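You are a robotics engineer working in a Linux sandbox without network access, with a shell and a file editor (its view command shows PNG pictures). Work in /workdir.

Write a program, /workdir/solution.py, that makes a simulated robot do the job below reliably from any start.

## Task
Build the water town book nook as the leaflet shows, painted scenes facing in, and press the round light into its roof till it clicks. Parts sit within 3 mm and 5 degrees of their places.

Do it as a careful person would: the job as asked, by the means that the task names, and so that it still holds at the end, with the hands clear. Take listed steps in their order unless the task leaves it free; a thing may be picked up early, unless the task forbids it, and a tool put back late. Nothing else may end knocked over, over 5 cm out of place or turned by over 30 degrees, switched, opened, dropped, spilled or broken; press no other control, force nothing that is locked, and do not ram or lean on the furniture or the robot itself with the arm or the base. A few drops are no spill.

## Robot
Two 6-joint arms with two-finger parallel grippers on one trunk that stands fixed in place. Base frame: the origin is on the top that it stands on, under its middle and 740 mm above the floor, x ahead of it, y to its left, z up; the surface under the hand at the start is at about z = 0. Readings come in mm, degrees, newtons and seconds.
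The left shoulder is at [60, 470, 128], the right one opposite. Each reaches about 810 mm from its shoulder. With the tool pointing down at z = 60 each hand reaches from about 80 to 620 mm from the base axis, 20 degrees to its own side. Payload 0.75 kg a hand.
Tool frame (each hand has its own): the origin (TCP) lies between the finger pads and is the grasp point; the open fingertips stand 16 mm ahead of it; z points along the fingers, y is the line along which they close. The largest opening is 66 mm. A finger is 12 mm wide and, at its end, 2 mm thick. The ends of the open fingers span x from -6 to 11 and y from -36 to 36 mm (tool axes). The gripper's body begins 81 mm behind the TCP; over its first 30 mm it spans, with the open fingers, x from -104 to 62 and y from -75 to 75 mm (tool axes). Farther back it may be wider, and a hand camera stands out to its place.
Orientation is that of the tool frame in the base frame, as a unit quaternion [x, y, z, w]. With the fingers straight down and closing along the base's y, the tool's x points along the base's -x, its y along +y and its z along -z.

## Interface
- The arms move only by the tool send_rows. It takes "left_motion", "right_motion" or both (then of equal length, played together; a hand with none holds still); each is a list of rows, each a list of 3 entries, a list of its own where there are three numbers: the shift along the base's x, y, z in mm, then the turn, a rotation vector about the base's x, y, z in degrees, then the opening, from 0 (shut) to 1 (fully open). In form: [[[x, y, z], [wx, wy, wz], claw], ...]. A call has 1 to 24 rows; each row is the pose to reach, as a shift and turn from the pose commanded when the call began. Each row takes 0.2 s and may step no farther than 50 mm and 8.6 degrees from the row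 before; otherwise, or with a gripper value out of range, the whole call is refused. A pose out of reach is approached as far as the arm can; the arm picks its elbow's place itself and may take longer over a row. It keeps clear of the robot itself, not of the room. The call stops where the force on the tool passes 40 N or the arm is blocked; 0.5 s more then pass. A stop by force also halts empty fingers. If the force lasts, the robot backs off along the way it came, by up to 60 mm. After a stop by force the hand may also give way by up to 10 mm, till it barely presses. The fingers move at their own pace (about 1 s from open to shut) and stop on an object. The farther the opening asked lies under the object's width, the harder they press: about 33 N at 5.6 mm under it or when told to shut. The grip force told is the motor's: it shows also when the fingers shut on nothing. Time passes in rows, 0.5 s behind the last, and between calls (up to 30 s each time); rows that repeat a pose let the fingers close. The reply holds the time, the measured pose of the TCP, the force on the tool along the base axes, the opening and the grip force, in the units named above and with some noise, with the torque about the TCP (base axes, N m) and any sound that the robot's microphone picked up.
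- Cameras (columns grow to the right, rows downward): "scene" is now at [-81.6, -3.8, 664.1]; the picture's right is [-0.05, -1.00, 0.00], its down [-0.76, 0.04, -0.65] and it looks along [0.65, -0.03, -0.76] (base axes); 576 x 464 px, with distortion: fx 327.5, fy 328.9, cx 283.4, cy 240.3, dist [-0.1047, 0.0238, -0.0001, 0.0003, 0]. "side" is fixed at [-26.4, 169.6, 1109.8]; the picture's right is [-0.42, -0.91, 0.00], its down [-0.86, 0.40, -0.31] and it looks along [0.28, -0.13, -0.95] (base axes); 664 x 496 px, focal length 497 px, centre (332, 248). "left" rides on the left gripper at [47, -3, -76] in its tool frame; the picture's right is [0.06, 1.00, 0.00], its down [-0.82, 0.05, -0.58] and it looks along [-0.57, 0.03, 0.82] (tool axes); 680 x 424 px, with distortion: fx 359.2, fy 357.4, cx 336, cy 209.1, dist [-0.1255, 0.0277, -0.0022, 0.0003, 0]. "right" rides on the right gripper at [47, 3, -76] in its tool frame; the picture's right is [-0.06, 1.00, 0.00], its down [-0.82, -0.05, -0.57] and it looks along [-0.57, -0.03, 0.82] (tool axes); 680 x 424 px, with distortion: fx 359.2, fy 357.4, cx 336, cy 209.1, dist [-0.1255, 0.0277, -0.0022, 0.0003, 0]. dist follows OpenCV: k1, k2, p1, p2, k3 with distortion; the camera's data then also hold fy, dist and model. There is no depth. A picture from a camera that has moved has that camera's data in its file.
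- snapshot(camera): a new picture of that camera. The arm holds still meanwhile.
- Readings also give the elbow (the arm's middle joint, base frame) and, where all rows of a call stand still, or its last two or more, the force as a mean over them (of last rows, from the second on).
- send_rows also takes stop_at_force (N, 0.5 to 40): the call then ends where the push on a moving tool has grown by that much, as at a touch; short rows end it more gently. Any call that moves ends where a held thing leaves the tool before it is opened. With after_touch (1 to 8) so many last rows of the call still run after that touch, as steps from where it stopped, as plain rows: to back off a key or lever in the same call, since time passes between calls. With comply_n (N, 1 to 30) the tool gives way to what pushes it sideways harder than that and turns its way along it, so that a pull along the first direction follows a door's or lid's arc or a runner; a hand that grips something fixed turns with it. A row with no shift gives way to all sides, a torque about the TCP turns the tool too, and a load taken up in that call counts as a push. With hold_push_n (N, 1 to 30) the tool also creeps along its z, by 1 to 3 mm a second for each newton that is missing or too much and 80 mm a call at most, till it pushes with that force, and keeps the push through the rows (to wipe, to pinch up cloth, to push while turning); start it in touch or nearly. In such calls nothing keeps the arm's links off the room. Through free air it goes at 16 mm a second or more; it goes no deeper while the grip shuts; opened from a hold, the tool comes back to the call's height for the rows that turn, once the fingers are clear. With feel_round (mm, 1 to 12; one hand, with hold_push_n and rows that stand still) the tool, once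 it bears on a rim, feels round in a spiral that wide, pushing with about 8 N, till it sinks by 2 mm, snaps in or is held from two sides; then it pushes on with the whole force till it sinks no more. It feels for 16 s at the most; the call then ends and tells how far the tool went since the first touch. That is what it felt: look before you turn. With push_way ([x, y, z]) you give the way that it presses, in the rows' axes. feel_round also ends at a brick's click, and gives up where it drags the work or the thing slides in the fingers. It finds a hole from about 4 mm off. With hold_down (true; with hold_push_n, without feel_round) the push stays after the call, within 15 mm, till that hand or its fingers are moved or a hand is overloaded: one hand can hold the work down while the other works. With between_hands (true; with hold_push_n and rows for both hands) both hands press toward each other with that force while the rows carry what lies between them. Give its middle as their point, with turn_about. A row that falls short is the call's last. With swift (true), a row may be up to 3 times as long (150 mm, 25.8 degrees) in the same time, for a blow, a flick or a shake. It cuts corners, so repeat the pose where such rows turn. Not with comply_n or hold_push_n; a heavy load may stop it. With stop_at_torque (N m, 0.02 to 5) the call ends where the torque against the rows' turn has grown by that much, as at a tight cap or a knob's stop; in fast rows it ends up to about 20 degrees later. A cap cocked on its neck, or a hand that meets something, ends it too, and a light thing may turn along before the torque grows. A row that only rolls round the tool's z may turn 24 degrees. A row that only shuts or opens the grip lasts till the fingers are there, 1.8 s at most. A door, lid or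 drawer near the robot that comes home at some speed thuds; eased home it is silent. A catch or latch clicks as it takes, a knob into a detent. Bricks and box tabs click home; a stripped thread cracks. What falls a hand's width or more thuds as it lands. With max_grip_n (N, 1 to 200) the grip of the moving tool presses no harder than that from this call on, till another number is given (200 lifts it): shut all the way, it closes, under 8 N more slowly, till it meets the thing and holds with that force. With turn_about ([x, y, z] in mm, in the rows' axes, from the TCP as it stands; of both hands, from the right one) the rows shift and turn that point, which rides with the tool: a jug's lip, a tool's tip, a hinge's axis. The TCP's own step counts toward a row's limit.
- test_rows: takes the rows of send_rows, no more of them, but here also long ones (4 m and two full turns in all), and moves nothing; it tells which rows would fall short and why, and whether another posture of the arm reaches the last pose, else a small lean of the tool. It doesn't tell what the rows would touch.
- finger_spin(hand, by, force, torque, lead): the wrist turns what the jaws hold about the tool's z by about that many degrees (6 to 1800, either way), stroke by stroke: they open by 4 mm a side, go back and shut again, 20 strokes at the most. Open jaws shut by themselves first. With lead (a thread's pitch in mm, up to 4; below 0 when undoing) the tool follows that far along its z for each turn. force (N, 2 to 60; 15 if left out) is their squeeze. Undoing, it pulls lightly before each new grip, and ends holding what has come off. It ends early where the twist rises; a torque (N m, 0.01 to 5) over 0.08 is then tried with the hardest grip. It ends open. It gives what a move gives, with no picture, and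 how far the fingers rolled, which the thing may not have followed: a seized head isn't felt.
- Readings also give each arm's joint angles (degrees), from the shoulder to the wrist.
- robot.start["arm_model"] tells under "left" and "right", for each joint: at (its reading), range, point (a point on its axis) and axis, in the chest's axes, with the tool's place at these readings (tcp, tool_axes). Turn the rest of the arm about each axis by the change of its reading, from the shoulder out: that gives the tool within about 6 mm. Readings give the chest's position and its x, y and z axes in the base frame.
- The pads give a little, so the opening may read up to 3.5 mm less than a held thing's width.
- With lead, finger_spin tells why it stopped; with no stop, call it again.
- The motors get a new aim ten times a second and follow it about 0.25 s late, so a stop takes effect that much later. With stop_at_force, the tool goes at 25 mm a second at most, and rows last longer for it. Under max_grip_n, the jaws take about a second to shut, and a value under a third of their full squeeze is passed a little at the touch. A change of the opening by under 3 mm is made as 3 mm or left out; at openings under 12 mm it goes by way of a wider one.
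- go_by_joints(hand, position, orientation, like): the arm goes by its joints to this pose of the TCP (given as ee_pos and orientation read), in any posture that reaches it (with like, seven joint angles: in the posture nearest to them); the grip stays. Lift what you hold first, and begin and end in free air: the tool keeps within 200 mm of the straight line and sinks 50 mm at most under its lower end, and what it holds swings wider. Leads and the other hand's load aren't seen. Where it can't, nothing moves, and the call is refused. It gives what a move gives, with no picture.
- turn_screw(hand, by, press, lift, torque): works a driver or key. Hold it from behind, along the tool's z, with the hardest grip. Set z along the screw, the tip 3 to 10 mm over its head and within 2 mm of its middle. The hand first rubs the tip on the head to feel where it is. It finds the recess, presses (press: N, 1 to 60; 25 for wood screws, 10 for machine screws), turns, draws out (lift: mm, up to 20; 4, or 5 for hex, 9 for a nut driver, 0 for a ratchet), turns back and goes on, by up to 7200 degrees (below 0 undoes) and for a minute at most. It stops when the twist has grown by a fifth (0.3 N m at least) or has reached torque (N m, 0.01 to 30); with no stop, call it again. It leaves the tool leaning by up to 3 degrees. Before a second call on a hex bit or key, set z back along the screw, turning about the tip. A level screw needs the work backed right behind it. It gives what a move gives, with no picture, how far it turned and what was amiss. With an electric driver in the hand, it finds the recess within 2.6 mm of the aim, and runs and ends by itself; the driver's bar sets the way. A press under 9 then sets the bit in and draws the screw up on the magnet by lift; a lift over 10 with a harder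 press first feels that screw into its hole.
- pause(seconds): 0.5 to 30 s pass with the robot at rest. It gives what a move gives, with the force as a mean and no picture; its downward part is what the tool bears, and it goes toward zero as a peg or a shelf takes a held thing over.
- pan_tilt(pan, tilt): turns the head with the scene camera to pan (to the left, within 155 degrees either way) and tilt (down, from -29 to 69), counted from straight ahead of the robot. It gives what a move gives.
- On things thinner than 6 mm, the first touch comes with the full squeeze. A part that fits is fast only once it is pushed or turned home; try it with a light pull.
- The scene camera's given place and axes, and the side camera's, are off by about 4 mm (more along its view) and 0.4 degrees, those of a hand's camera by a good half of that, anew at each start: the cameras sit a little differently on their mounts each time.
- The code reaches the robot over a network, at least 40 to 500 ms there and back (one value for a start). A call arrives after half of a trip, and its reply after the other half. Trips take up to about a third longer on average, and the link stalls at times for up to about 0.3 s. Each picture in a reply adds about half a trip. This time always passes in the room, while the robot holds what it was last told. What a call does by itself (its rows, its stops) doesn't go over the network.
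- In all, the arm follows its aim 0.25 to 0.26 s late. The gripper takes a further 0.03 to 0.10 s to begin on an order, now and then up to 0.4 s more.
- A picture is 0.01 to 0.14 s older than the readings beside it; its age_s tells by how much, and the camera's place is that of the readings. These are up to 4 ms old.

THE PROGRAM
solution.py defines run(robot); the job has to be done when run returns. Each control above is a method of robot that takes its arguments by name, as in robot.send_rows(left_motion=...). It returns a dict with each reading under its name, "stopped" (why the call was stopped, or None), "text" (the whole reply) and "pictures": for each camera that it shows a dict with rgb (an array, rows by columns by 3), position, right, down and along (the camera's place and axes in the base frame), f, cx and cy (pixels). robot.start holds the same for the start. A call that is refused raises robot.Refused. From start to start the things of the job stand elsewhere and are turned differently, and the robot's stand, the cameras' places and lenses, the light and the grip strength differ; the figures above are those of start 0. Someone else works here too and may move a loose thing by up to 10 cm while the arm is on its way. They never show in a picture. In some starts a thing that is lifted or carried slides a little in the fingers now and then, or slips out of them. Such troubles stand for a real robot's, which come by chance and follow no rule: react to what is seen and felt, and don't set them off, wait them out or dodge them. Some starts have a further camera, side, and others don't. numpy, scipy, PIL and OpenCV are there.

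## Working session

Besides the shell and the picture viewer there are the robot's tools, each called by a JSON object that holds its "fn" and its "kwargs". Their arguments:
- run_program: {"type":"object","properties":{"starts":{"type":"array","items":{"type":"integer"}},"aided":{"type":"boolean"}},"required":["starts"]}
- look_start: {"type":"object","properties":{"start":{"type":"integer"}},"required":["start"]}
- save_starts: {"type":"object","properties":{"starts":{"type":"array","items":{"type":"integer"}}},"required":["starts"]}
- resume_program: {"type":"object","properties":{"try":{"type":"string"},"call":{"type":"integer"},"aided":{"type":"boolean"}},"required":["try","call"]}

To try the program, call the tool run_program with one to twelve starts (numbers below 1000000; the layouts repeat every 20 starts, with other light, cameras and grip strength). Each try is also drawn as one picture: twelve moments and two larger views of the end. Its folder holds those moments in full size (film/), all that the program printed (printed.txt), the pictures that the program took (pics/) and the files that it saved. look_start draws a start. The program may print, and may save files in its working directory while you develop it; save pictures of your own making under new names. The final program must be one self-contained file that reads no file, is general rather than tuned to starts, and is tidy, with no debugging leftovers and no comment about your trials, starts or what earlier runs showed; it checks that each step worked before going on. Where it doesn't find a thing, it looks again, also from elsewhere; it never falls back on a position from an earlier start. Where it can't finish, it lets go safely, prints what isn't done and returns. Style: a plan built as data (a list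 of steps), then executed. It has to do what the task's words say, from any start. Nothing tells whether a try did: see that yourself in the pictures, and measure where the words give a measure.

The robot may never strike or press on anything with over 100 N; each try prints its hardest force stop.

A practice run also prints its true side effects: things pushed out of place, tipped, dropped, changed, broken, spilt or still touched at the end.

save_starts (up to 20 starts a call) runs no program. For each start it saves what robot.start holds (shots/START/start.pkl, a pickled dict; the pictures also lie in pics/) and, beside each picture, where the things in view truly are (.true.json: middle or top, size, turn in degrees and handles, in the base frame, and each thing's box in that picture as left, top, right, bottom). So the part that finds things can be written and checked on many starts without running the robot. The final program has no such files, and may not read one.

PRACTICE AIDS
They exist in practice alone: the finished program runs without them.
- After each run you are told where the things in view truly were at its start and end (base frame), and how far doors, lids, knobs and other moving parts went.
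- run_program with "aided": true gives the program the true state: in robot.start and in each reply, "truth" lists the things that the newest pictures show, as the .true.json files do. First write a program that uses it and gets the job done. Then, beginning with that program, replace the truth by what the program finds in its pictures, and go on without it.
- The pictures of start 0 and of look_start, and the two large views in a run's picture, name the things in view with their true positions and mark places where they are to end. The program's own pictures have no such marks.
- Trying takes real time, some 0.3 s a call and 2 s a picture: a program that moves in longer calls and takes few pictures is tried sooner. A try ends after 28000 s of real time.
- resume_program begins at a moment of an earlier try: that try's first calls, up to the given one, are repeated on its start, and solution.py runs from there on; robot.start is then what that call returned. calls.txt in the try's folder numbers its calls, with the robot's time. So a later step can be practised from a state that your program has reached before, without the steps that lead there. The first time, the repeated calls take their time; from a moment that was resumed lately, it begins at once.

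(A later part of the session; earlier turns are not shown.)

```bash
cd /workdir && cat src/h_arm.py
```

```text
# ------------------------------------------------------------------ the arms

SHOULDERS = {"left": np.array([60.0, 470, 128]), "right": np.array([60.0, -470, 128])}
MOUNTS = {"left": nudge([46.6, -3, -76, *np.radians([-28.11, -26.45, 83.65])]),
          "right": nudge([46.6, 3, -76, *np.radians([-26.85, -28.52, 90.22])])}
FRICTION = np.array([0.24, 0.15, 0.22, 0.1, 0.1, 0.31]) * DEG  # how far each joint trails its aim
DRAG = np.array([0, 0.065, 0.065, 0, 0, 0]) * DEG  # and how much farther for each N m of the arm's own weight
DROOP = np.array([0, 0.14, 0.16, 0.6, 0.33, 0]) * DEG  # how far it gives under each N m of that weight
SCATTER = np.array([0.07, 0.12, 0.12, 0, 0, 0.15]) * DEG  # how much less sure its angle is when it has moved
STIFFNESS = np.array([43, 265, 227, 78, 37, 10])  # N m for a radian


def weight_on_joints(joints):
    """About the torque (N m) with which the arm's own weight turns each joint."""
    upper, fore, link, tool = chain(np.zeros(3), joints)
    elbow, wrist = fore[..., :3, 3], link[..., :3, 3]
    hand = 0.009 * 100 * tool[..., :3, 2]
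    lower = hand + 0.013 * (wrist - elbow)
    whole = lower + 0.021 * elbow
    return np.stack([(np.cross(moment, -UP) * axis).sum(-1) for moment, axis in (
        (0 * hand, UP), (whole, upper[..., :3, 1]), (lower, fore[..., :3, 1]),
        (hand, fore[..., :3, 2]), (hand, link[..., :3, 1]), (0 * hand, UP))], -1)


class Calibration:
    """How an arm truly stands for given readings, learnt from what its camera sees.

    The values are the joints' offsets, the shoulder's shift, the camera's slip on its mount,
    and how far the joints give under weight.
    """
    DOUBT = np.r_[np.array([1, 0.6, 0.6, 2.2, 2.2, 2.2]) * DEG, 8, 6, 1.2, 2, 2, 2.5,
                  np.array([0.3, 0.3, 0.3, 0.05, 0.08, 0.4]) * DEG]
    NOISE = np.diag(np.r_[np.full(3, 0.5), np.full(3, 0.12 * DEG)] ** 2)

    def __init__(self, hand):
        self.hand = hand
        self.values, self.spread = np.zeros(len(self.DOUBT)), np.diag(self.DOUBT**2)
        self.seen, self.mount_seen = [], None

    def offsets(self, read, values=None):
        values = self.values if values is None else values
        return values[:6] + weight_on_joints(read) * values[[15, 15, 16, 17, 17, 17]]

    def shoulder(self, values=None):
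        return SHOULDERS[self.hand] + (self.values if values is None else values)[6:9]

    def mount(self, values=None):
        return MOUNTS[self.hand] @ nudge((self.values if values is None else values)[9:15])

    def camera(self, read, values=None):
        return chain(self.shoulder(values), read + self.offsets(read, values))[3] @ self.mount(values)

    def misses(self, read, cameras):
        """How the cameras lie off those that the values give, and how that changes with each value."""
        def miss(values):
            off = np.linalg.inv(cameras) @ self.camera(read, values)
            return np.c_[off[:, :3, 3], Rotation.from_matrix(off[:, :3, :3]).as_rotvec()]

        here, steps = miss(self.values), 0.01 * self.DOUBT
        return here, np.stack([miss(self.values + step) - here for step in np.diag(steps)], -1) / steps

    def doubt(self, reads):
        """How far the camera may be off, for each of some readings."""
        slopes = self.misses(reads, self.camera(reads))[1]
        return slopes @ self.spread @ slopes.swapaxes(1, 2) + self.NOISE

    def learn(self, read=None, camera=None):
        """Takes in a camera pose that was found at these readings."""
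        if camera is not None:
            self.seen.append((read, camera.pose, np.linalg.inv(camera.spread + self.NOISE)))
        for _ in range(3):
            normal, pull = np.diag(self.DOUBT**-2), -self.values / self.DOUBT**2
            if self.mount_seen is not None:
                slip, firmness = self.mount_seen
                normal[9:15, 9:15] += firmness
                pull[9:15] += firmness @ (slip - self.values[9:15])
            if self.seen:
                reads, cameras, firmness = map(np.array, zip(*self.seen))
                misses, slopes = self.misses(reads, cameras)
                firmness /= 1 + np.einsum("ni,nij,nj->n", misses, firmness, misses)[:, None, None] / 25
                normal += np.einsum("nia,nij,njb->ab", slopes, firmness, slopes)
                pull -= np.einsum("nia,nij,nj->a", slopes, firmness, misses)
            self.spread = np.linalg.inv(normal)
            self.values = self.values + self.spread @ pull


class Arm:
    """One arm. Joint angles and poses are the true ones, unless they are called read or aimed."""

    def __init__(self, robot, hand, room):
        self.robot, self.hand, self.room = robot, hand, room
        self.calibration = Calibration(hand)
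        self.trim = np.zeros(6)  # what the last moves showed the aim to lack
        self.adrift = True  # whether the aim is only guessed
        self.claw, self.load, self.hold = 1.0, None, None
        self.take_in(robot.start)
        self.aim = chain(SHOULDERS[hand], self.read)[3]
        room.arms[hand] = self

    # What the arm is like

    @property
    def other(self):
        return self.room.arms[OTHER[self.hand]]

    @property
    def shoulder(self):
        return self.calibration.shoulder()

    @property
    def joints(self):
        return self.read + self.calibration.offsets(self.read)

    @property
    def pose(self):
        return self.tool(self.joints)

    def tool(self, joints):
        return chain(self.shoulder, joints)[3]

    def solve(self, tools):
        return solve_joints(self.shoulder, tools)

    def levers(self, point):
        """How a point on the tool shifts and turns as each joint turns."""
        upper, fore, link, tool = chain(self.shoulder, self.joints)[:, :3]
        axes = np.array([UP, upper[:, 1], fore[:, 1], fore[:, 2], link[:, 1], tool[:, 2]])
        pivots = np.array([upper, upper, fore, link, link, link])[..., 3]
        return np.c_[np.cross(axes, point - pivots), axes].T

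    def body(self, joints=None):
        """(shape, pose) of the arm's links and of what it holds."""
        upper, fore, _, tool = chain(self.shoulder, self.joints if joints is None else joints)
        body = [(UPPER_ARM_SHAPE, upper), (FOREARM_SHAPE, fore), (PALM, tool),
                (finger_shape(round(self.opening)), tool)]
        return body + ([(self.load.shape, tool @ self.hold)] if self.load else [])

    def balls(self):
        load = [load_balls(self.load.shape, self.hold)] if self.load else []
        return np.vstack([PALM_BALLS, finger_balls(round(self.opening))] + load)

    def lowest(self, joints):
        balls = self.balls()
        return (carry(self.tool(joints), balls)[..., 2] - balls[:, 3]).min(1)

    def clearance(self, joints, obstacles, care, balls=None):
        """The room left in each posture, for the forearm and the whole hand or some of its balls."""
        _, fore, _, tool = chain(self.shoulder, joints)
        balls = self.balls() if balls is None else balls
        centres = np.concatenate([carry(tool, balls), carry(fore, FOREARM_BALLS)], axis=1)
        room = clearance(obstacles, centres, np.r_[balls[:, 3], FOREARM_BALLS[:, 3]], care)
        outer = carry(np.linalg.inv(fore) @ tool, PALM_BALLS[:-3])
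        outer[..., 2] = np.maximum(outer[..., 2] - FOREARM + 20, 0)
        folded = (np.linalg.norm(outer, axis=-1) - PALM_BALLS[:-3, 3]).min(1) < 36
        return np.where(folded, -1, room)

    # Readings

    def take_in(self, reply):
        reading = frame(Rotation.from_quat(reply[f"{self.hand}_orientation"]).as_matrix(),
                        reply[f"{self.hand}_ee_pos"])
        self.read = solve_joints(SHOULDERS[self.hand], reading)
        self.angles = reply[f"{self.hand}_joint angles"]
        self.opening = reply[f"{self.hand}_gripper_width"]

    # Moving

    def aimed(self, joints, way):
        """The joint angles to aim at, so that soft joints going that way come to rest at these."""
        read = joints - self.calibration.offsets(joints)
        weight = weight_on_joints(read)
        return read - DROOP * weight + (FRICTION + DRAG * np.abs(weight)) * way + self.trim

    def call(self, control, **arguments):
        try:
            reply = control(**arguments)
        except self.robot.Refused as refusal:
            raise Trouble(f"the {self.hand} arm refused: {refusal}") from refusal
        self.room.take_in(reply)
        return reply

    def send(self, aims):
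        """Plays a row of aimed joint angles."""
        poses = list(chain(SHOULDERS[self.hand], np.array(aims))[3])
        rows, last = [], self.aim
        for pose in poses:
            mm, degrees = gap(last, pose)
            count = int(max(mm / 46, degrees / 8)) + 1
            rows += [blend(last, pose, (k + 1) / count) for k in range(count)]
            last = pose
        for first in range(0, len(rows), 24):
            some = rows[first:first + 24]
            motion = [[(pose[:3, 3] - self.aim[:3, 3]).tolist(),
                       Rotation.from_matrix(pose[:3, :3] @ self.aim[:3, :3].T).as_rotvec(degrees=True).tolist(),
                       self.claw] for pose in some]
            reply = self.call(self.robot.send_rows, **{f"{self.hand}_motion": motion})
            self.aim = some[-1]
            if reply["stopped"]:
                self.aim, self.adrift = chain(SHOULDERS[self.hand], self.aimed(self.joints, 0))[3], True
                raise Stopped(f"the {self.hand} arm stopped: {reply['stopped']}")

    def restart(self):
        """Gives the arm a whole new aim where it stands, so that the aim is known again."""
        aim = chain(SHOULDERS[self.hand], self.aimed(self.joints, 0))[3]
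        self.call(self.robot.go_by_joints, hand=self.hand, position=aim[:3, 3].tolist(), like=self.angles,
                  orientation=Rotation.from_matrix(aim[:3, :3]).as_quat().tolist())
        self.aim, self.adrift = aim, False

    def follow(self, path, rest=2):
        """Moves through a row of postures, the first of which is where the arm stands."""
        aims, way = [], np.zeros(6)
        for before, joints in zip(path, path[1:]):
            way = np.clip(way + (joints - before) / (0.05 * DEG), -1, 1)
            aims.append(self.aimed(joints, way))
        self.send(aims + aims[-1:] * rest)

    def margin(self):
        """The room to keep on the way: more while the arm is not yet calibrated."""
        return 20 + 22 / (1 + len(self.calibration.seen) ** 2)

    def travel(self, goal):
        """Goes to a posture by a free route."""
        corners = route(self, goal, self.margin())
        if corners is None:
            raise Trouble(f"the {self.hand} arm finds no free way")
        self.take_route(corners)

    def take_route(self, corners):
        path, self.trim = [corners[0]], np.zeros(6)
        for start, end in zip(corners, corners[1:]):
            (mm, degrees), swing = gap(*self.tool(np.array([start, end]))), np.abs(end - start).max() / DEG
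            count = int(max(mm / 36, degrees / 6.5, swing / 6.5, np.linalg.norm((end - start) * LEVERS) / 60)) + 2
            share = np.linspace(0, 1, count + 1)[1:, None]
            path += list(start + (share - 0.1 * np.sin(2 * np.pi * share)) * (end - start))
        self.follow(np.array(path), rest=3)

    def line(self, start, end, step=8):
        """Joint angles along the straight line between two poses of the tool."""
        mm, degrees = gap(start, end)
        shares = np.linspace(0, 1, int(max(mm / step, 4 * degrees / step)) + 2)
        return self.solve(np.array([frame(blend(start, end, share)[:3, :3],
                                          start[:3, 3] + share * (end - start)[:3, 3]) for share in shares]))

    def glide(self, goal, step=12, rest=2):
        """Moves the tool straight to a pose, by a step a row."""
        path = self.line(self.pose, goal, step)
        if joint_room(path).min() < -4 or np.abs(np.diff(path, axis=0)).max() > 40 * DEG:
            raise Trouble(f"the {self.hand} arm cannot go straight there")
        self.follow(path, rest)

    def wait(self, seconds=0.5):
        self.call(self.robot.pause, seconds=seconds)

    def stay(self, rows=3):
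        self.send([solve_joints(SHOULDERS[self.hand], self.aim)] * rows)

    def open_to(self, width):
        self.claw = float(np.clip(width / FULL_OPENING, 0, 1))
        self.stay()

    def miss(self, goal, point):
        """The shift of a point on the tool, and the turn, that would bring the tool to a pose."""
        move = goal @ inv(self.pose)
        return np.r_[apply(move, point) - point, as_six(move)[3:]]

    def ease(self, aim, rows):
        """Shifts the aim little by little."""
        self.send(list(np.linspace(solve_joints(SHOULDERS[self.hand], self.aim), aim, rows + 1)[1:]) + [aim] * 2)

    def steer(self, goal, point, weights, free=True):
        """One small move towards a pose, with no more joints than it takes. In free air it corrects the trim."""
        levers, miss = weights[:, None] * self.levers(point), weights * self.miss(goal, point)

        def outcome(used):
            change = np.linalg.lstsq(levers * used, miss, rcond=1e-4)[0] * used
            return ((levers @ change - miss) ** 2).sum() + ((levers * SCATTER * used) ** 2).sum(), change

        _, change = min(map(outcome, itertools.product((0, 1), repeat=6)), key=lambda one: one[0])
        joints = self.joints + change
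        if joint_room(joints) < -6 or np.abs(change).max() > 30 * DEG:
            raise Trouble(f"the {self.hand} arm does not reach that far")
        self.ease(self.aimed(joints, np.sign(change)), int(np.linalg.norm(levers @ change) / 3) + 1)
        if free:
            self.trim += np.clip(0.35 * (joints - self.joints) * (change != 0), -0.2 * DEG, 0.2 * DEG)

    def settle(self, goal, point, weights, within, tries=4, free=True):
        """Steers till the tool stands at a pose. The point (in the tool's frame) is the one that matters."""
        for _ in range(tries):
            if np.linalg.norm(weights * self.miss(goal, apply(self.pose, point))) < within:
                break
            self.steer(goal, apply(self.pose, point), weights, free)

    def bear(self, point, newtons):
        """Presses straight down through a point, with no push to the side."""
        torques = -newtons * self.levers(point)[2] / 1000
        self.ease(self.aimed(self.joints, np.where(np.abs(torques) > 0.5, np.sign(torques), 0)) + torques / STIFFNESS, 4)
```

```bash
cd /workdir && cat src/i_eyes.py src/j_skills.py
```

```text
# ------------------------------------------------------------------ looking

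PAVING = np.array([(x, y, 0) for x in (-62, -25, -12, 20, 32, 66) for y in (-40, 40)], float)
CELL = 4


def probes(shape, pose):
    """Points in a shape that stands at this pose, and points close around it, on a few levels."""
    corners = apply(pose, shape.corners)
    low, high = corners.min(0), corners.max(0)
    points = RNG.uniform(low - 14, high + 14, (20000, 3))
    points[:, 2] = RNG.choice(np.linspace(low[2], high[2], 13)[1::2].round(), len(points))
    outside = shape.depths(apply(inv(pose), points)).min(1)
    return points[outside < -0.5][:160], points[(outside > 5) & (outside < 14)][:160]


class View:
    """A picture, the pose of its camera, and the robot's body as it stood then."""

    def __init__(self, room, name, picture, camera):
        self.room, self.name, self.picture, self.camera = room, name, picture, camera
        self.arm = room.arms.get(name)
        self.body = [(FOOT, [shift(*shoulder)], 0) for shoulder in SHOULDERS.values()]
        for arm in room.arms.values():
            if arm is self.arm:
                self.read, self.fingers = arm.read, finger_shape(round(arm.opening))
                self.tool = [camera, inv(arm.calibration.mount())]
                self.body += [(shape, self.tool + [inv(arm.pose) @ pose], 1.5) for shape, pose in arm.body()[3:]]
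            else:
                self.body += [(shape, [pose], 4) for shape, pose in arm.body()]
        self.paints = {}

    def screens(self, without):
        swells = {part.shape: 2.2 if part.clips else 1 for part in self.room.parts.values() if part is not self.room.plinth}
        things = [(shape, [pose], swells.get(shape, 0)) for shape, pose in self.room.things()]
        return [screen for screen in things + self.body if screen[0] is not without]

    def sight(self, shape, links, piece=None):
        return Sight(self.picture, [self.camera], piece or shape, links, self.screens(shape))

    def pixels(self, points):
        return self.picture.pixels(apply(inv(self.camera.pose), points))

    def scale(self, point):
        """Pixels to a millimetre at this point."""
        return self.picture.focal / np.linalg.norm(point - self.camera.pose[:3, 3])

    def over_table(self):
        """At half size: which pixels have the table behind them."""
        (width, height), centre = self.picture.size, self.picture.centre
        rays = np.dstack(np.meshgrid(np.arange(0, width, 2) - centre[0], np.arange(0, height, 2) - centre[1],
                                     self.picture.focal)) @ self.camera.pose[:3, :3].T
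        ground = self.camera.pose[:2, 3] - rays[..., :2] * self.camera.pose[2, 3] / np.minimum(rays[..., 2:], -1)
        low, high = np.transpose(TABLE)
        return self.picture.valid[::2, ::2] & ((ground > low - 20) & (ground < high + 20)).all(-1)

    def likeness(self, paint):
        if paint not in self.paints:
            self.paints[paint] = likeness(self.picture.colours[::2, ::2], np.array(PAINT[paint])).astype(np.float32)
        return self.paints[paint]

    def painted(self, part):
        """At half size: where the picture shows a part's paints, and where it shows anything new on the table."""
        free = self.over_table.astype(np.float32)
        for shape, links, _ in self.screens(part.shape):
            pose = inv(self.camera.pose) @ links_of(links)[0]
            for corners in shape.solids * (shape is not self.room.board):
                corners = apply(pose, corners)
                if corners[:, 2].mean() > 5:
                    outline = np.clip(self.picture.pixels(corners) / 2, -3000, 3000).round().astype(np.int32)
                    cv2.fillConvexPoly(free, cv2.convexHull(outline), 0)
        like = np.max([self.likeness(paint) for paint in part.keys], axis=0) ** 4
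        plain = np.maximum(self.likeness("table"), self.likeness("board")) ** 4
        return np.dstack([free * like / (like + plain + 0.004), free])


class Eyes:
    """Takes pictures and finds the parts in them."""

    def __init__(self, robot, room):
        self.robot, self.room = robot, room
        self.gains, self.latest = {}, {}

    def take(self, name):
        data = self.robot.snapshot(camera=name)["pictures"][name]
        gain = self.gains.get(name, np.full(3, 170 / max(np.percentile(data["rgb"], 95), 1)))
        picture, arm = Picture(data, gain), self.room.arms.get(name)
        self.latest[name] = picture
        if arm is None:
            return View(self.room, name, picture, Unknown(picture.read, 4, 0.4))
        return self.imagine(arm, arm.joints[None])[0]

    def imagine(self, arm, postures):
        """Views from some postures of an arm, all with its latest picture."""
        cameras, doubts = arm.tool(postures) @ arm.calibration.mount(), arm.calibration.doubt(postures)
        return [View(self.room, arm.hand, self.latest[arm.hand], Unknown(camera, spread=doubt))
                for camera, doubt in zip(cameras, doubts)]

    def balance(self, view):
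        """Sets a camera's colours by the plinth's paving."""
        seen = look_up(view.picture.rgb, view.pixels(apply(self.room.plinth.pose, PAVING))[None])[0]
        lit = np.median(seen[np.argsort(seen.sum(1))[4:]], axis=0)
        self.gains[view.name] = np.array([179, 180, 174]) / np.maximum(lit, 20)
        view.picture.balance(self.gains[view.name])
        view.paints.clear()

    def orient(self, view):
        """Finds the camera's pose by the plinth. Tells whether that worked."""
        plinth, camera, focal = self.room.plinth, view.camera, view.picture.focal
        sight = view.sight(plinth.shape, [plinth.pose])
        doubt = np.sqrt(np.diag(camera.doubt))
        span = view.scale(plinth.pose[:3, 3]) * doubt[:2].max() + focal * doubt[3:5].max()
        if span > 8:
            right, down = slide(sight, int(2.5 * span), 3)[1] / focal
            camera.pose = camera.pose @ nudge([0, 0, 0, down, -right, 0])
        fit([sight], [camera], (18, 10, 6, 3, 3) if span > 4 else (8, 3, 3))
        return sight.match > 0.55 and sight.length > 300

    def guesses(self, part, views):
        """Poses on the table in which a part would fill its paints in all the views, likeliest first."""
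        grid = np.stack(np.meshgrid(np.arange(*TABLE[0], CELL), np.arange(*TABLE[1], CELL), [0.0]), -1)[:, :, 0]
        grid[..., 2] = self.room.floor(grid)
        maps, rim = [view.painted(part) for view in views], int(part.shape.radius / CELL) + 5

        @functools.cache
        def layer(height):
            points = (grid + height * UP).astype(np.float32)
            shown, seen = sum(look_up(image, view.pixels(points) / 2)
                              for view, image in zip(views, maps)).transpose(2, 0, 1)
            return np.pad((shown + 0.15) / (seen + 0.6), rim, "edge")

        def filled(points):
            cells = np.rint(points[:, :2] / CELL).astype(int) + rim
            return sum(layer(z)[y:y + grid.shape[0], x:x + grid.shape[1]]
                       for (x, y), z in zip(cells, points[:, 2])) / len(points)

        found = []
        for rest in part.rests:
            rest = shift(*-apply(rest, (part.sign or part.shape).middle) * (1, 1, 0)) @ rest
            rest = shift(z=-apply(rest, part.shape.corners)[:, 2].min()) @ rest
            inner, outer = probes(part.sign or part.shape, rest)
            period = 360 / len(part.turns) if abs(rest[2, 2]) > 0.9 else 360
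            abouts = np.arange(0, period, 6 if part.shape.radius > 80 else 15)
            scores = np.array([filled(apply(turn("z", about), inner)) - filled(apply(turn("z", about), outer))
                               for about in abouts])
            peaks = np.argwhere(scores == maximum_filter(scores, (5, 11, 11), mode=("wrap", "nearest", "nearest")))
            for k, row, column in peaks[np.argsort(-scores[tuple(peaks.T)])[:12]]:
                found.append((scores[k, row, column], shift(*grid[row, column]) @ turn("z", abouts[k]) @ rest))
        return sorted(found, key=lambda guess: -guess[0])

    def measure(self, part, pose, views, mm=(6, 6, 2), degrees=(4, 4, 8), reaches=(10, 5, 3)):
        """Fits a part to some views, whose cameras may give a little: (match, pose, sights)."""
        middle = apply(pose, part.shape.middle)
        unknown = Unknown(shift(*middle), mm, degrees)
        sights = [view.sight(part.shape, [unknown, shift(*-middle) @ pose]) for view in views]
        sights = [sight for sight in sights if len(sight.edges(40)) > 8]
        for sight in sights:
            camera = sight.camera[0]
            sight.camera = [Unknown(camera.pose, spread=camera.spread)]
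        fit(sights, [unknown] + [sight.camera[0] for sight in sights], reaches)
        return match_of(sights), unknown.pose @ shift(*-middle) @ pose, sights

    def roll(self, part, pose, views, doubt):
        """The pose of a round part, turned about its axis till its square peg fits the views best."""
        def tried(about):
            unknown = Unknown(turn("z", about), 0.8, (0.5, 0.5, 5))
            sights = [view.sight(part.shape, [pose, unknown], part.foot) for view in views]
            return fit(sights, [unknown], (4, 2, 2)), heading(unknown.pose)

        scores, abouts = np.transpose(list(map(tried, range(-45, 45, 9))))
        scores = 6 * scores - 0.5 * (abouts / doubt) ** 2
        return pose @ turn("z", np.angle(np.exp(scores - scores.max() + 4j * abouts * DEG).sum(), deg=True) / 4)

    def search(self, part, views):
        """The pose on the table that best explains the views, and how well: (match, pose)."""
        large = part.shape.radius > 80
        doubts = ((15, 15, 0.3), (0.3, 0.3, 6), (26, 12, 6, 3)) if large else ((6, 6, 3), (6, 6, 8), (12, 6, 3))

        def tried(pose):
            match, pose, sights = self.measure(part, pose, views, *doubts)
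            return sum((sight.match - 0.35) * sight.length for sight in sights), match, pose

        def filled(pose):
            points = probes(part.sign or part.shape, pose)[0][None]
            shown, seen = sum(look_up(view.painted(part), view.pixels(points) / 2)[0].sum(0) for view in views)
            return shown / (seen + 1)

        clips = [self.room.plinth.pose @ clip for clip in part.clips]
        if clips and max(fills := list(map(filled, clips))) > 0.35:
            _, match, pose = max((tried(clips[np.argmax(fills)] @ turn("z", about)) for about in (0, 180)),
                                 key=lambda one: one[0])
            if match > part.sure:
                return match, pose
        guesses, found = self.guesses(part, views), []
        for score, guess in guesses[:10]:
            if found and score < 0.9 * guesses[0][0] and max(match for _, match, _ in found) > part.sure:
                break
            found.append(tried(guess))
        _, _, pose = max(found, key=lambda one: one[0])
        if large:
            variants = [shift(y=share * part.shape.half[1]) for share in (-0.6, -0.3, 0.3, 0.6)] + [turn("z", 180)]
            found += [tried(pose @ variant) for variant in variants]
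        return max(found, key=lambda one: one[0])[1:]


# ------------------------------------------------------------------ getting to know the robot and the table

PARKED = {"left": np.array([-8, -30, 105, 0, 80, 0]) * DEG, "right": np.array([8, -30, 105, 0, 80, 0]) * DEG}
LARGE_FIRST = ("sky", "green wall", "red wall", "gate", "roof", "leaflet",
               "tree", "pagoda", "bridge", "beam", "light", "lamp", "boat")


def viewpoints(arm, target, distances, elevations, margin, count=2500, obstacles=None):
    """Free postures in which the arm's camera sees a point between its open fingers."""
    low, high = zip((-180, 180), elevations, (-180, 180), (-14, 2), distances)
    about, elevation, roll, aside, distance = RNG.uniform(low, high, (count, 5)).T
    rays = spin("z", about * DEG) @ spin("y", (90 + elevation) * DEG) @ spin("z", roll * DEG)
    cameras = np.tile(np.eye(4), (count, 1, 1))
    cameras[:, :3, :3] = rays @ spin("x", aside * DEG)
    cameras[:, :3, 3] = target - distance[:, None] * rays[..., 2]
    joints = arm.solve(cameras @ inv(arm.calibration.mount()))
    joints = joints[(joint_room(joints) > 6) & (np.abs(joints[:, 3]) < 100 * DEG)][:count // 10]
    obstacles = arm.room.obstacles(arm) if obstacles is None else obstacles
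    return joints[arm.clearance(joints, obstacles, care=margin + 1) > margin]


def effort(start, ends):
    return np.linalg.norm((ends - start) * LEVERS, axis=-1)


def novelty_costs(eyes, earlier):
    """What speaks against each place for a camera, because earlier views were taken near it."""
    return sum(2 * np.exp(-((eyes - view.camera.pose[:3, 3]) ** 2).sum(1) / 150**2) for view in earlier)


class Scout:
    """Moves the cameras about, to calibrate the arms and to find things."""

    def __init__(self, robot):
        self.robot, self.room = robot, Room()
        self.arms = [Arm(robot, hand, self.room) for hand in HANDS]
        self.eyes = Eyes(robot, self.room)
        self.plinth = self.room.plinth

    def park(self, arm):
        if effort(arm.joints, PARKED[arm.hand]) > 60:
            arm.travel(PARKED[arm.hand])

    def nearest_arm(self, point):
        """The arm that is nearer to a point. The other one makes room."""
        arm = min(self.arms, key=lambda arm: np.linalg.norm(arm.shoulder - point))
        self.park(arm.other)
        return arm

    def go_to_one(self, arm, postures, costs):
        """Goes to the cheapest posture that has a free route."""
        for k in np.argsort(costs)[:4]:
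            corners = route(arm, postures[k], arm.margin())
            if corners is not None:
                arm.take_route(corners)
                return
        raise Trouble(f"the {arm.hand} arm finds no place to look from")

    def find_plinth(self):
        for pan, tilt in ((0, 52), (20, 56), (-20, 56), (0, 40)):
            self.robot.pan_tilt(pan=pan, tilt=tilt)
            view = self.eyes.take("scene")
            match, pose = self.eyes.search(self.plinth, [view])
            if match > 0.15:
                self.plinth.pose = shift(*pose[:2, 3], PLINTH_TOP) @ turn("z", heading(pose))
                self.eyes.balance(view)
                return view
        raise Trouble("the plinth is not to be seen")

    def calibrate(self, arm, count, distances):
        """Looks at the plinth from the postures that teach the most."""
        views = []
        for _ in range(2 * count):
            postures = viewpoints(arm, self.plinth.pose[:3, 3], distances, (40, 85), arm.margin() + 5)
            gain = np.linalg.slogdet(arm.calibration.doubt(postures))[1]
            self.go_to_one(arm, postures, effort(arm.joints, postures) / 350 - gain)
            view = self.eyes.take(arm.hand)
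            if self.eyes.orient(view):
                self.eyes.balance(view)
                arm.calibration.learn(view.read, view.camera)
                views.append(view)
                if len(views) == count:
                    self.find_fingers(arm, views)
                    return views
        raise Trouble(f"the {arm.hand} camera does not find the plinth")

    def find_fingers(self, arm, views):
        """Learns from the fingers in its own pictures how the camera sits on the hand."""
        mount = Unknown(MOUNTS[arm.hand], (2, 2, 3), 0.3)
        sights = [Sight(view.picture, [mount], view.fingers, []) for view in views]
        fit(sights, [mount], (24, 12, 5, 3))
        if match_of(sights) > 0.55:
            arm.calibration.mount_seen = (as_six(inv(mount.guess) @ mount.pose),
                                          np.linalg.inv(mount.spread + Calibration.NOISE / 2))
            arm.calibration.learn()

    def in_sight(self, eye, points, without=()):
        """Which points no known thing hides from the eye."""
        hidden = [shape.hides(inv(pose)[:3, :3] @ eye + inv(pose)[:3, 3], apply(inv(pose), points))
                  for shape, pose in self.room.things(without) if shape is not self.room.board]
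        return ~np.any(hidden, axis=0)

    def look_over(self, arm, target, earlier=(), distances=(230, 400)):
        """A view of what is around a point, from above and from another side than the earlier ones."""
        postures = viewpoints(arm, target, distances, (50, 90), arm.margin() + 5)
        eyes = (arm.tool(postures) @ arm.calibration.mount())[:, :3, 3]
        costs = effort(arm.joints, postures) / 500 + novelty_costs(eyes, earlier)
        costs += [4 * np.mean(~self.in_sight(eye, target + circle(25, 20, 6))) for eye in eyes]
        arm.claw = 1.0
        self.go_to_one(arm, postures, costs)
        return self.eyes.take(arm.hand)

    def least_seen(self, views):
        """The point near the board that the views show worst."""
        points = apply(self.plinth.pose, RNG.uniform((-210, -480, -10), (290, 480, -10), (600, 3)))
        leaflet, seen = self.room.parts["leaflet"], np.zeros(len(points))
        for view in views:
            eye = view.camera.pose[:3, 3]
            seen += (view.picture.shows(view.pixels(points)) * self.in_sight(eye, points)
                     / np.linalg.norm(points - eye, axis=1) ** 2)
        if leaflet.pose is not None:
            seen[leaflet.shape.distances(apply(inv(leaflet.pose), points), 60) < 50] = np.inf
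        return points[seen.argmin()]

    def find(self, parts, views, rounds=6):
        """Finds parts on the table, and takes more views while some are missing."""
        self.room.searching = True
        for attempt in range(rounds + 1):
            leads = []
            for part in parts:
                if part.pose is None:
                    match, pose = self.eyes.search(part, views)
                    if match > part.sure:
                        part.pose, part.state = pose, "loose"
                    else:
                        leads.append(apply(pose, part.shape.middle) * (1, 1, 0))
            if not leads or attempt == rounds:
                break
            for target in (leads[attempt % len(leads)], self.least_seen(views)):
                with contextlib.suppress(Trouble):
                    views.append(self.look_over(self.nearest_arm(target), target, views))
        self.room.searching = False

    def survey(self):
        """Calibrates both arms and finds all the parts."""
        for arm in self.arms:
            arm.restart()
            self.park(arm)
        views = [self.find_plinth()]
        for arm in self.arms:
            views += self.calibrate(arm, 5, (260, 400))
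            for x, y in ((520, 200), (220, 200), (300, 420), (540, 420)):
                with contextlib.suppress(Trouble):
                    views.append(self.look_over(arm, np.array([x, y * np.sign(arm.shoulder[1]), 0])))
            self.park(arm)
        self.find([self.room.parts[name] for name in LARGE_FIRST], views)
```

```bash
cd /workdir && cat dev/ed.py dev/trace.py dev/e2.py dev/sum.py dev/build.py; cat dev/rec.py
```

```text
def ed(f,*pairs):
    p='/workdir/'+f; s=open(p).read()
    for a,b in zip(pairs[::2],pairs[1::2]):
        if isinstance(a,tuple): i=s.index(a[0]); j=s.index(a[1],i) if a[1] else len(s); s=s[:i]+b+s[j:]
        else: assert s.count(a)==1,(f,a,s.count(a)); s=s.replace(a,b)
    open(p,'w').write(s)
NAMES={'plinth':'nook plinth','leaflet':'book nook leaflet','tree':'willow tree','pagoda':'red pagoda','bridge':'arched bridge','boat':'canal boat','lamp':'lamp post','sky':'night sky panel','green wall':'green side wall','red wall':'red side wall','gate':'moon gate panel','beam':'lantern beam','roof':'nook roof','light':'round light'}
# dev-only tracing: overlays and short notes
def _closeup(sights, centre, span, box=330):
    s0 = sights[0]; p = s0.picture; im = np.ascontiguousarray((255 * np.clip(p.rgb / 255., 0, 1) ** .7).astype(np.uint8)[:, :, ::-1])
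    cam = links_of(s0.camera)[0]; q = apply(inv(cam), centre); c = p.pixels(q); z = box / (span * p.focal / np.linalg.norm(q))
    f = -1 if cam[2, 1] > 0 else 1
    M = np.array([[f * z, 0, box / 2 - f * z * c[0]], [0, f * z, box / 2 - f * z * c[1]]]); out = cv2.warpAffine(im, M, (box, box), flags=cv2.INTER_CUBIC)
    for s in sights:
        e = s.edges(1500)
        if not len(e): continue
        o, st = e.evidence(p, 3); good = (st * np.exp(-.5 * o**2)).max(1)
        for u, g in zip(e.pixels @ M[:, :2].T + M[:, 2], good): cv2.circle(out, (int(round(u[0])), int(round(u[1]))), 0, (0, 255, 0) if g > .25 else (255, 0, 255), -1)
    return out
TR = {'n': 0, 'log': open('trace.txt', 'w'), 'b': None}
def note(*a, loud=False):
    b = TR['b']; t = ' '.join(str(x) for x in a)
    TR['log'].write('%4d %6.1f %s\n' % (len(b.robot.log), b.robot.clock, t)); TR['log'].flush()
    if loud: print(t)
def _wrap(cls, name, after=None, before=None):
    f = getattr(cls, name)
    def g(self, *a, **k):
        if before: before(self, *a, **k)
        try: r = f(self, *a, **k)
        except Trouble as e:
            if not getattr(e, 'noted', 0): note('TROUBLE in', name, e); e.noted = 1
            raise
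        if after: after(self, r, *a, **k)
        return r
    setattr(cls, name, g)
def _six(s): return '%s %s' % (s[:3].round(1), (s[3:] / DEG).round(1))
def _save(ims, label):
    TR['n'] += 1; im = np.hstack(ims); cv2.putText(im, '%d %s' % (TR['n'], label), (3, 14), 0, .45, (0, 255, 255), 1); cv2.imwrite('o%03d.jpg' % TR['n'], im)
def _truth(st, part):
    T = {t['name']: t for e in TR['b'].robot.log[-3:] for t in e[2].get('truth', [])}; t = T.get(NAMES[part.name]); p = T.get('nook plinth')
    if not (t and p): return ''
    mine = inv(st.plinth.pose) @ st.pose(part)
    return 'ERR %s %.0f' % ((apply(mine, part.shape.middle) - np.array(t['centre']) + p['centre'] + (0, 0, 11)).round(1), (heading(mine) - t['yaw'] + p['yaw'] + 45) % 90 - 45)
def _lean(st, s): return (apply(inv(st.plinth.pose @ s.place) @ st.pose(s), s.top) - s.top).mean(0)[0].round(1).item()
def _study(st, r, *a, **k):
    part = next(iter(st.links)); pose = st.pose(part); centre = (apply(pose, part.tip) + apply(pose, part.shape.middle)) / 2
    if part is st.plinth: centre = centre + 100 * UP
    m = [st.match([part]), st.match([st.plinth] + st.seats)]; pics = list(dict.fromkeys(s.picture for s in st.sights))
    _save([_closeup([s for s in st.sights if s.picture is p], centre, 60 + 1.7 * part.shape.radius) for p in pics], '%s %.2f %.2f' % (part.name, *m))
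    g = st.goal(part); cams = list(dict.fromkeys(s.camera[0] for s in st.sights)); R = st.plinth.pose[:3, :3].T
    note('  study o%d' % TR['n'], np.round(m, 2), 'tip', (R @ (apply(pose, part.tip) - apply(g, part.tip))).round(1), (R @ as_six(pose @ inv(g))[3:] / DEG).round(1), _truth(st, part),
         'slip', *[_six(as_six(u.pose)) for u in st.links[part] if isinstance(u, Unknown) and u not in cams][:1], 'cam', [np.linalg.norm(as_six(inv(c.guess) @ c.pose)[:3]).round(1).item() for c in cams],
         *(['lean', [_lean(st, s) for s in st.seats]] if st.seats else []))
def _locate(b, part, views, *a, **k):
    try: _loc(b, part, views, *a, **k)
    finally:
        v = views[-1]; _save([_closeup([v.sight(part.shape, [part.pose])], apply(part.pose, part.shape.middle), 40 + 2 * part.shape.radius)], '%s %.2f' % (part.name, TR['match']))
        note('  locate o%d' % TR['n'], round(TR['match'], 2), _six(as_six(inv(TR['p']) @ part.pose)))
_loc, Builder.locate, _mo = Builder.locate, _locate, match_of
def match_of(s): TR['match'] = _mo(s); return TR['match']
def _force(a): return np.array(TR['b'].robot.log[-1][2][a.hand + '_wrist_force'])
_wrap(Study, 'fit', _study)
_wrap(Builder, 'locate', None, lambda b, part, *a, **k: TR.update(p=part.pose))
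_wrap(Arm, 'steer', lambda a, r, goal, point, w, *x: note('    steer', a.hand[0], _six(TR['m']), '->', _six(a.miss(goal, apply(a.pose, TR['pt']))), 'F', _force(a)),
      lambda a, goal, point, w, *x: TR.update(m=a.miss(goal, point), pt=apply(inv(a.pose), point)))
_wrap(Arm, 'bear', lambda a, r, point, n, **k: note('    bear', n, 'moved', (apply(a.pose, TR['pt']) - point).round(1), (as_six(a.pose @ inv(TR['p0']))[3:] / DEG).round(1), 'F', _force(a), 'w', a.opening),
      lambda a, point, n, **k: TR.update(pt=apply(inv(a.pose), point), p0=a.pose))
_wrap(Arm, 'open_to', lambda a, r, w: note('    open', a.hand[0], w, '->', a.opening))
_wrap(Builder, 'plan_move', lambda b, m, part: note('move', part.name, m.arm.hand, 'cost %.1f' % m.cost, 'lean', round(np.arccos(-m.tool[2, 2]) / DEG), 'final' if m.final else m.target[:3, 3].round()))
def _post(f, r, *a):
    e = apply(inv(f.scout.plinth.pose), (f.helper.pose @ f.helper.calibration.mount())[:3, 3]) - apply(inv(f.scout.plinth.pose) @ f.goal, f.part.tip)
    note('  helper az %.0f el %.0f d %.0f' % (np.arctan2(e[1], e[0]) / DEG, np.arctan2(e[2], np.hypot(*e[:2])) / DEG, np.linalg.norm(e)))
_wrap(Fitting, 'post_helper', _post)
_wrap(Fitting, 'dive', lambda f, r, twist: note('  DIVE', f.part.name, twist, r, 'q3 %.0f' % (f.arm.joints[2] / DEG)))
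_wrap(Builder, 'judge', lambda b, r, st, part: note('CHECK', part.name, part.state, _six(as_six(inv(st.goal(part)) @ st.pose(part))), loud=part.state != 'placed'))
_wrap(Scout, 'find', lambda b, r, parts, views, **k: note('found', len(views), 'views; missing', [p.name for p in parts if p.pose is None]))
_wrap(Eyes, 'roll', lambda e, r, part, pose, views, d: (_save([_closeup([v.sight(part.shape, [r], part.foot)], apply(r, (0, 0, 10)), 45) for v in views], 'roll'), note('  roll o%d' % TR['n'], round(heading(inv(pose) @ r), 1))))
for _n in ('take', 'let_go', 'lay_down', 'recover', 'find_again', 'read_roll', 'advance', 'inspect', 'press', 'check'): _wrap(Builder, _n, None, lambda *a, _n=_n, **k: note(' ', _n))
_wrap(Fitting, 'run')
def save_state(b, name):
    pickle.dump({'calls': len(b.robot.log) - 1, 'gains': b.eyes.gains, 'parts': {n: (p.pose, p.state) for n, p in b.room.parts.items()},
                 'arms': {a.hand: dict(cal=(a.calibration.values, a.calibration.spread, a.calibration.seen, a.calibration.mount_seen), aim=a.aim, trim=a.trim, claw=a.claw) for a in b.arms}}, open('state_%s.pkl' % name.replace(' ', '_'), 'wb'))
# dump of all studies, for offline refitting
def _state(b):
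    return {'gains': dict(b.eyes.gains), 'parts': {n: (p.pose, p.state) for n, p in b.room.parts.items()},
            'arms': {a.hand: dict(values=a.calibration.values, spread=a.calibration.spread, read=a.read, opening=a.opening, load=a.load and a.load.name, hold=a.hold) for a in b.arms}}
TR['studies'] = []
def _took(e, view, name): view.dump = (len(TR['b'].robot.log) - 1, name, _state(TR['b']))
_wrap(Eyes, 'take', _took)
def _made(st, r, room, views, links, seats): st.dump = dict(views=[getattr(v, 'dump', None) for v in views], part=[p.name for p in links], seats=[s.name for s in seats], state=_state(TR['b']))
_wrap(Study, '__init__', _made)
def _fitted(st, r, reaches=(9, 4, 3)):
    T = {t['name']: t for e in TR['b'].robot.log[-3:] for t in e[2].get('truth', [])}
    TR['studies'].append(dict(st.dump, reaches=reaches, n=TR['n'], truth=T)); pickle.dump(TR['studies'], open('studies.pkl', 'wb'))
_wrap(Study, 'fit', _fitted)
@recorded
def run(robot):
    b = Builder(robot); robot.note = b.room.arms; TR['b'] = b
    b.survey()
    for step in PLAN:
        save_state(b, step.part)
        if not b.do(step):
            note('FAILED', step.part, loud=True); b.finish()
            if step.onto or b.room.parts[step.part].clips: break
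    b.finish()
# sum.py RUN...: one line per move: first-study slip, dives, troubles
import sys,re,glob
for d in sorted(sum([glob.glob('/workdir/runs/%s*'%a) for a in sys.argv[1:]],[])):
    out=[];cur=None
    for l in open(d+'/trace.txt'):
        t=l.split()[1]; s=re.sub(r'\s+',' ',l[12:]).strip().replace('[ ','[').replace(' ]',']')
        if s.startswith('move'):
            m=re.match(r'move (.*) (left|right) cost (\S+) lean (\d+) (.*)',s); out.append(' | %s %s:%s%s%s'%(t.split('.')[0],m[1][:3],m[2][0],m[4],'' if m[5]=='final' else '>')); cur=True
        elif s.startswith('study') and cur and 'slip [' in s:
            a,b=re.search(r'slip \[(.*?)\] \[(.*?)\]',s).groups(); a,b=[sum(float(x)**2 for x in v.split())**.5 for v in (a,b)]; cur=False
            if a>5 or b>4: out.append(' slip%.0f/%.0f'%(a,b))
        elif s.startswith('DIVE'): out.append('+' if 'True' in s else '-')
        elif s.startswith('TROUBLE'): out.append(' [%s %s]'%(t.split('.')[0],s[11:70]))
        elif s.startswith('CHECK') and 'placed' not in s: out.append(' {%s}'%s[6:].split(' loose')[0])
        elif s.startswith(('true_up','FAILED')): out.append(' <%s>'%s)
    print(d.split('/')[-1],''.join(out),'\n')
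import sys,glob
def source(files=None):
    return ''.join(open(f).read() for f in sorted(glob.glob('/workdir/src/*.py'))).rstrip('\n')+'\n'
if __name__=='__main__':
    s=source()
    for f in sys.argv[1:]: s+='\n\n'+open('/workdir/dev/'+f+'.py').read()
    open('/workdir/solution.py','w').write(s); compile(s,'solution.py','exec'); print(len(s.split('\n')),'lines')
import pickle, time, traceback
np.set_printoptions(suppress=True, linewidth=200, precision=2)
class Recorder:
    def __init__(s, robot):
        s._r = robot; s.Refused = robot.Refused; s.start = robot.start; s.log = [('start', {}, s._pack(robot.start), {})]; s.note = {}; s.clock = 0
    def _pack(s, rep):
        rep = dict(rep)
        rep['pictures'] = {k: dict(v, rgb=cv2.imencode('.png', v['rgb'])[1]) for k, v in rep.get('pictures', {}).items()}
        return rep
    def __getattr__(s, name):
        def call(**kw):
            try: rep = getattr(s._r, name)(**kw)
            except s.Refused as e:
                s.log.append((name, kw, {'refused': str(e)}, {})); print('REFUSED', name, e); raise
            s.clock = rep.get('clock', s.clock)
            odd = {k: v for k, v in rep.items() if v and not k.startswith(('left', 'right', 'chest', 'head')) and k not in ('text', 'clock', 'truth', 'pictures')}
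            if odd and 'note' in globals(): note('    REPLY', name, odd)
            s.log.append((name, kw, s._pack(rep), {h: a.aim.copy() for h, a in s.note.items()}))
            return rep
        return call
def recorded(job):
    def run(robot):
        if type(robot).__name__ == 'Replay': return job(robot)
        rec = Recorder(robot); t = time.process_time()
        try: job(rec)
        except Exception: print(traceback.format_exc()[-1500:])
        finally: pickle.dump(rec.log, open('log.pkl', 'wb')); print('calls', len(rec.log), 'clock', rec.clock, 'cpu', round(time.process_time() - t))
    return run
```

```bash
cd /workdir && cat dev/mock.py dev/refit.py; ls runs
```

```text
# kinematic mock: no vision, perfect joints. usage: mock.py layouts...
exec(open('/workdir/dev/g1.py').read().split("if __name__")[0])
import traceback
class Mock:
    class Refused(Exception): pass
    def __init__(s,k):
        s.start=pickle.load(open(f'/workdir/shots/{k}/start.pkl','rb')); s.rep=dict(s.start,stopped=None); s.clock=0; s.calls=0; s.pics=0
        s.aim={h:reading(s.start,h) for h in HANDS}; s.log=[]; s.q={h:solve_joints(SHOULDERS[h],s.aim[h]) for h in HANDS}
    def put(s,h,aim):
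        q=solve_joints(SHOULDERS[h],aim)
        if np.isnan(q).any(): print('OUT OF REACH',h); return
        w=weight_on_joints(q); c=q+DROOP*w; f=FRICTION+DRAG*abs(w); s.q[h]=np.clip(s.q[h],c-f,c+f)
        P=chain(SHOULDERS[h],s.q[h])[3]
        s.rep[h+'_ee_pos']=P[:3,3]; s.rep[h+'_orientation']=Rotation.from_matrix(P[:3,:3]).as_quat()
    def send_rows(s,**kw):
        s.calls+=1
        for h in HANDS:
            if h+'_motion' in kw:
                rows=kw[h+'_motion']; A=s.aim[h]; s.clock+=.2*len(rows)+.8
                for d,w,c in rows: s.aim[h]=frame(Rotation.from_rotvec(w,degrees=True).as_matrix()@A[:3,:3],A[:3,3]+d); s.put(h,s.aim[h])
                s.rep[h+'_gripper_width']=max(66*c,s.width if c==0 else 0)
        return s.rep
    def go_by_joints(s,hand,position,orientation,like=None): s.aim[hand]=frame(Rotation.from_quat(orientation).as_matrix(),position); s.put(hand,s.aim[hand]); return s.rep
    def pause(s,seconds): s.clock+=seconds; return s.rep
    def pan_tilt(s,**k): return s.rep
    def snapshot(s,camera): s.pics+=1; return {'pictures':{camera:s.start['pictures'][camera]}}
def fit(sights,unknowns,reaches=0):
    for s in sights: s.match,s.length=.9,500
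    return 1
Eyes.orient=lambda s,v: (setattr(v.camera,'spread',Calibration.NOISE),True)[1]
Eyes.balance=lambda s,v: None
_pm=Builder.plan_move
def pm(b,part):
    r=m=_pm(b,part); b.robot.width=m.grip.width; print(' %s:%s%d%s'%(part.name[:3],m.arm.hand[0],round(np.arccos(-m.tool[2,2])/DEG),'' if m.final else '>'),end='',flush=True); return r
Builder.plan_move=pm
Eyes.roll=lambda s,part,pose,*a: pose
_ph=Fitting.post_helper
def ph(f,*a):
    _ph(f,*a); e=(f.helper.pose@f.helper.calibration.mount())[:3,3]-apply(f.goal,f.part.tip); print('(%.0f,%.0f)'%(np.arctan2(e[1],e[0])/DEG,np.arctan2(e[2],np.hypot(*e[:2]))/DEG),end='',flush=True)
Fitting.post_helper=ph
def bear(a,point,n):
    if a.load and n==6: a.glide(shift(z=-3)@a.pose)
    if not a.load and n>15: a.room.clicked=True
Arm.bear=bear
for k in map(int,sys.argv[1:]):
    W=world(k).room.parts; rob=Mock(k); b=Builder(rob); rob.b=b; t=time.time(); print(k,end='')
    Eyes.search=lambda s,part,views:(.9,W[part.name].pose if W[part.name].pose is not None else shift(355,397,3))
    try:
        b.survey()
        for step in PLAN:
            if not b.do(step,4):
                print(' !!FAILED',step.part); p=b.room.parts[step.part]; p.pose=p.goals(b.plinth)[0]; p.state='placed'
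                for a in b.arms: a.load=None
        b.finish()
    except Exception: print(traceback.format_exc()[-900:])
    print(' | clock',round(rob.clock),'calls',rob.calls,'pics',rob.pics,'cpu',round(time.time()-t))
# refit.py RUN[:n,n].. : refits dumped studies with the present source
import sys,glob,os,pickle,types
sys.path.insert(0,'/workdir/dev'); import build
exec(build.source()); np.set_printoptions(suppress=True,linewidth=200,precision=2)
_t=open('/workdir/dev/trace.py').read(); exec(_t[:_t.index("TR = {")])
def unpack(r): return dict(r,pictures={k:dict(v,rgb=cv2.imdecode(v['rgb'],1)) for k,v in r.get('pictures',{}).items()})
def restore(b,S):
    b.eyes.gains=dict(S['gains'])
    for n,(p,s) in S['parts'].items(): b.room.parts[n].pose,b.room.parts[n].state=p,s
    for a in b.arms:
        d=S['arms'][a.hand]; a.calibration.values,a.calibration.spread=d['values'],d['spread']; a.read,a.opening,a.hold=d['read'],d['opening'],d['hold']; a.load=d['load'] and b.room.parts[d['load']]
def studies(run,only=None):
    L=pickle.load(open(f'/workdir/runs/{run}/log.pkl','rb')); rob=types.SimpleNamespace(start=L[0][2]); b=Builder(rob)
    for D in pickle.load(open(f'/workdir/runs/{run}/studies.pkl','rb')):
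        if only and not only(D): continue
        views=[]
        for i,name,S in D['views']:
            restore(b,S); rob.snapshot=lambda camera: unpack(L[i][2]); views.append(b.eyes.take(name))
        restore(b,D['state']); yield b,views,D
def redo(b,views,D):
    seats=[b.room.parts[n] for n in D['seats']]; part=b.room.parts[D['part'][0]] if D['part'] else b.plinth
    if part.state=='held':
        f=Fitting(b,views[0].arm,seats,None); st=f.study(views,2.5 if D['reaches'][0]>20 else 1); kind='FS'[D['reaches'][0]<20] if len(views)==2 else 'T'
    elif D['part']: st=Study(b.room,views,{part:[part.pose,Unknown(np.eye(4),(1.5,1.5,4),2)]},seats); kind='C'
    else: st=Study(b.room,views,{},seats); kind='I'
    st.fit(D['reaches']); return st,part,kind
def err(st,part,T):
    t,p=T.get(NAMES[part.name]),T.get('nook plinth')
    if not(t and p): return np.zeros(4)
    mine=inv(st.plinth.pose)@st.pose(part)
    return np.r_[apply(mine,part.shape.middle)-np.array(t['centre'])+p['centre']+(0,0,11),0 if part.name=='light' else (heading(mine)-t['yaw']+p['yaw']+45)%90-45]
if __name__=='__main__':
    rows=[];ims=[]
    for a in sys.argv[1:]:
        run,_,ns=a.partition(':')
        for d in sorted(glob.glob(f'/workdir/runs/{run}*')):
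            d=d.split('/')[-1]
            for b,views,D in studies(d,ns and (lambda D:str(D['n']) in ns.split(',') or ns in D['part'])):
                st,part,kind=redo(b,views,D); e=err(st,part,D['truth']); m=[st.match([part]),st.match([st.plinth]+st.seats)]
                rows.append((part.name,kind,*m,*e))
                if ns or not st.shows(part) or min(m)<.42 or np.abs(e[:2]).max()>1.9 or abs(e[2])>2.4: print(d,D['n'],part.name,kind,np.round(m,2),e.round(1),'' if st.shows(part) else 'NOT SHOWN')
                if ns:
                    pose=st.pose(part); c=(apply(pose,part.tip)+apply(pose,part.shape.middle))/2+100*UP*(part is st.plinth)
                    ims+=[_closeup([s for s in st.sights if s.picture is v.picture],c,60+1.7*part.shape.radius,440) for v in views]
    for n in dict.fromkeys(r[0] for r in rows):
        A=np.array([r[2:] for r in rows if r[0]==n]); print('%-11s'%n,len(A),'match',A[:,:2].mean(0),'min',A[:,:2].min(0),'rms',np.sqrt((A[:,2:]**2).mean(0)))
    if ims: from sheet import sheet; sheet(ims[:9],3,'/workdir/v/a.png')
002_start0
003_start0
004_start0
004_start1
004_start3
005_start0
005_start1
006_start0
006_start1
007_start0
007_start1
007_start2
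007_start3
007_start4
007_start5
008_start19
008_start3
008_start4
009_start1
009_start19
009_start3
009_start4
010_start1
010_start19
011_start1
011_start2
011_start5
011_start6
011_start7
011_start8
```

```bash
cd /workdir && ls runs/011_start2 | grep -v '^o[0-9]' ; ls runs/011_start2/film; tail -5 runs/011_start2/printed.txt; cat dev/g1.py | head -60; cat dev/t2.py
```

```text
calls.txt
film
film.png
log.pkl
pics
printed.txt
solution.py
state_beam.pkl
state_boat.pkl
state_bridge.pkl
state_gate.pkl
state_green_wall.pkl
state_lamp.pkl
state_light.pkl
state_pagoda.pkl
state_red_wall.pkl
state_roof.pkl
state_sky.pkl
state_tree.pkl
studies.pkl
trace.txt
00_0s.png
01_30s.png
02_85s.png
03_132s.png
04_232s.png
05_360s.png
06_509s.png
07_778s.png
08_913s.png
09_1070s.png
10_1322s.png
11_1522s.png
gate: the cameras do not make out the held gate
CHECK gate loose [-0.1  0.  -2.6] [0.3 0.1 0.6]
calls 729 clock 1522.0 cpu 70
exec(open('/workdir/dev/lib.py').read())
ORDER=['tree','pagoda','bridge','boat','lamp','sky','green wall','red wall','gate','beam','roof','light']
def world(k,extra=0):
    st=pickle.load(open(f'/workdir/shots/{k}/start.pkl','rb')); s=Scout(Feed(st)); T=truth(k)
    for a in s.arms: a.read=PARKED[a.hand].copy()
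    s.plinth.pose=shift(*T['nook plinth']['centre'][:2],31)
    for n,p in s.room.parts.items():
        if n=='plinth' or NAMES[n] not in T: continue
        t=T[NAMES[n]]; R=turn('z',t['yaw']+(180 if 'wall' in n else 90))
        if n=='tree': R=turn('z',t['yaw']-90)@turn('y',91)
        if n=='boat' and t['tilt']>45: R=turn('z',t['yaw']+90+extra)@turn('x',t['tilt'])
        p.pose=shift(*t['centre'])@R@shift(*-p.shape.middle)
    return s
if __name__=='__main__':
  for k in range(20):
    s=world(k); out=[]; t=time.time()
    for n in ORDER:
        p=s.room.parts[n]
        if p.pose is None: out.append('?'); p.pose=s.plinth.pose@p.place; continue
        goals=[s.plinth.pose@p.place@turn('z',a) for a in p.turns[::max(1,len(p.turns)//8)]]
        C=choices(s.room,p,p.pose,goals,s.arms)
        if C: c=C[0]; out.append('%s%2d/%4.1f'%(c.arm.hand[0],round(np.arccos(-c.tool[2,2])/DEG),c.cost))
        else: out.append('--NONE--')
        p.pose=goals[0]
    print('%2d'%k,' '.join(out),round(time.time()-t))
exec(open('/workdir/dev/lib.py').read())
ims=[]; labels=[]
for run in sys.argv[1:]:
    s,V,T=survey_views(run); print('\n'+run,end='')
    for n in ('roof','sky','green wall','red wall','gate','leaflet','tree','pagoda','bridge','beam','light','lamp','boat'):
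        t=time.time(); p=s.room.parts[n]; m,pose=s.eyes.search(p,V)
        if pose is None: print(n,'none'); continue
        m2,pose,S=s.eyes.measure(p,pose,V,(3,3,2),(3,3,5),(5,3))
        d=miss_of(p,to_truth(s,T)@pose,T[NAMES[n]]); bad=np.abs(d[0]).max()>3 or abs(d[1]-d[2])>5 or (abs(d[3])>5 and n not in('tree','light'))
        if not bad: print('  ',n[:6],round(m,2),end='')
        else: print('\n BAD',n,round(m,2),round(m2,2),*miss_of(p,to_truth(s,T)@pose,T[NAMES[n]]),round(time.time()-t,1),len(S))
        if m>.52: p.pose=pose
        if S: ims.append(closeup([max(S,key=lambda x:x.length)],250)); labels.append(n)
sheet(ims,7,'/workdir/v/a.png',labels)
```

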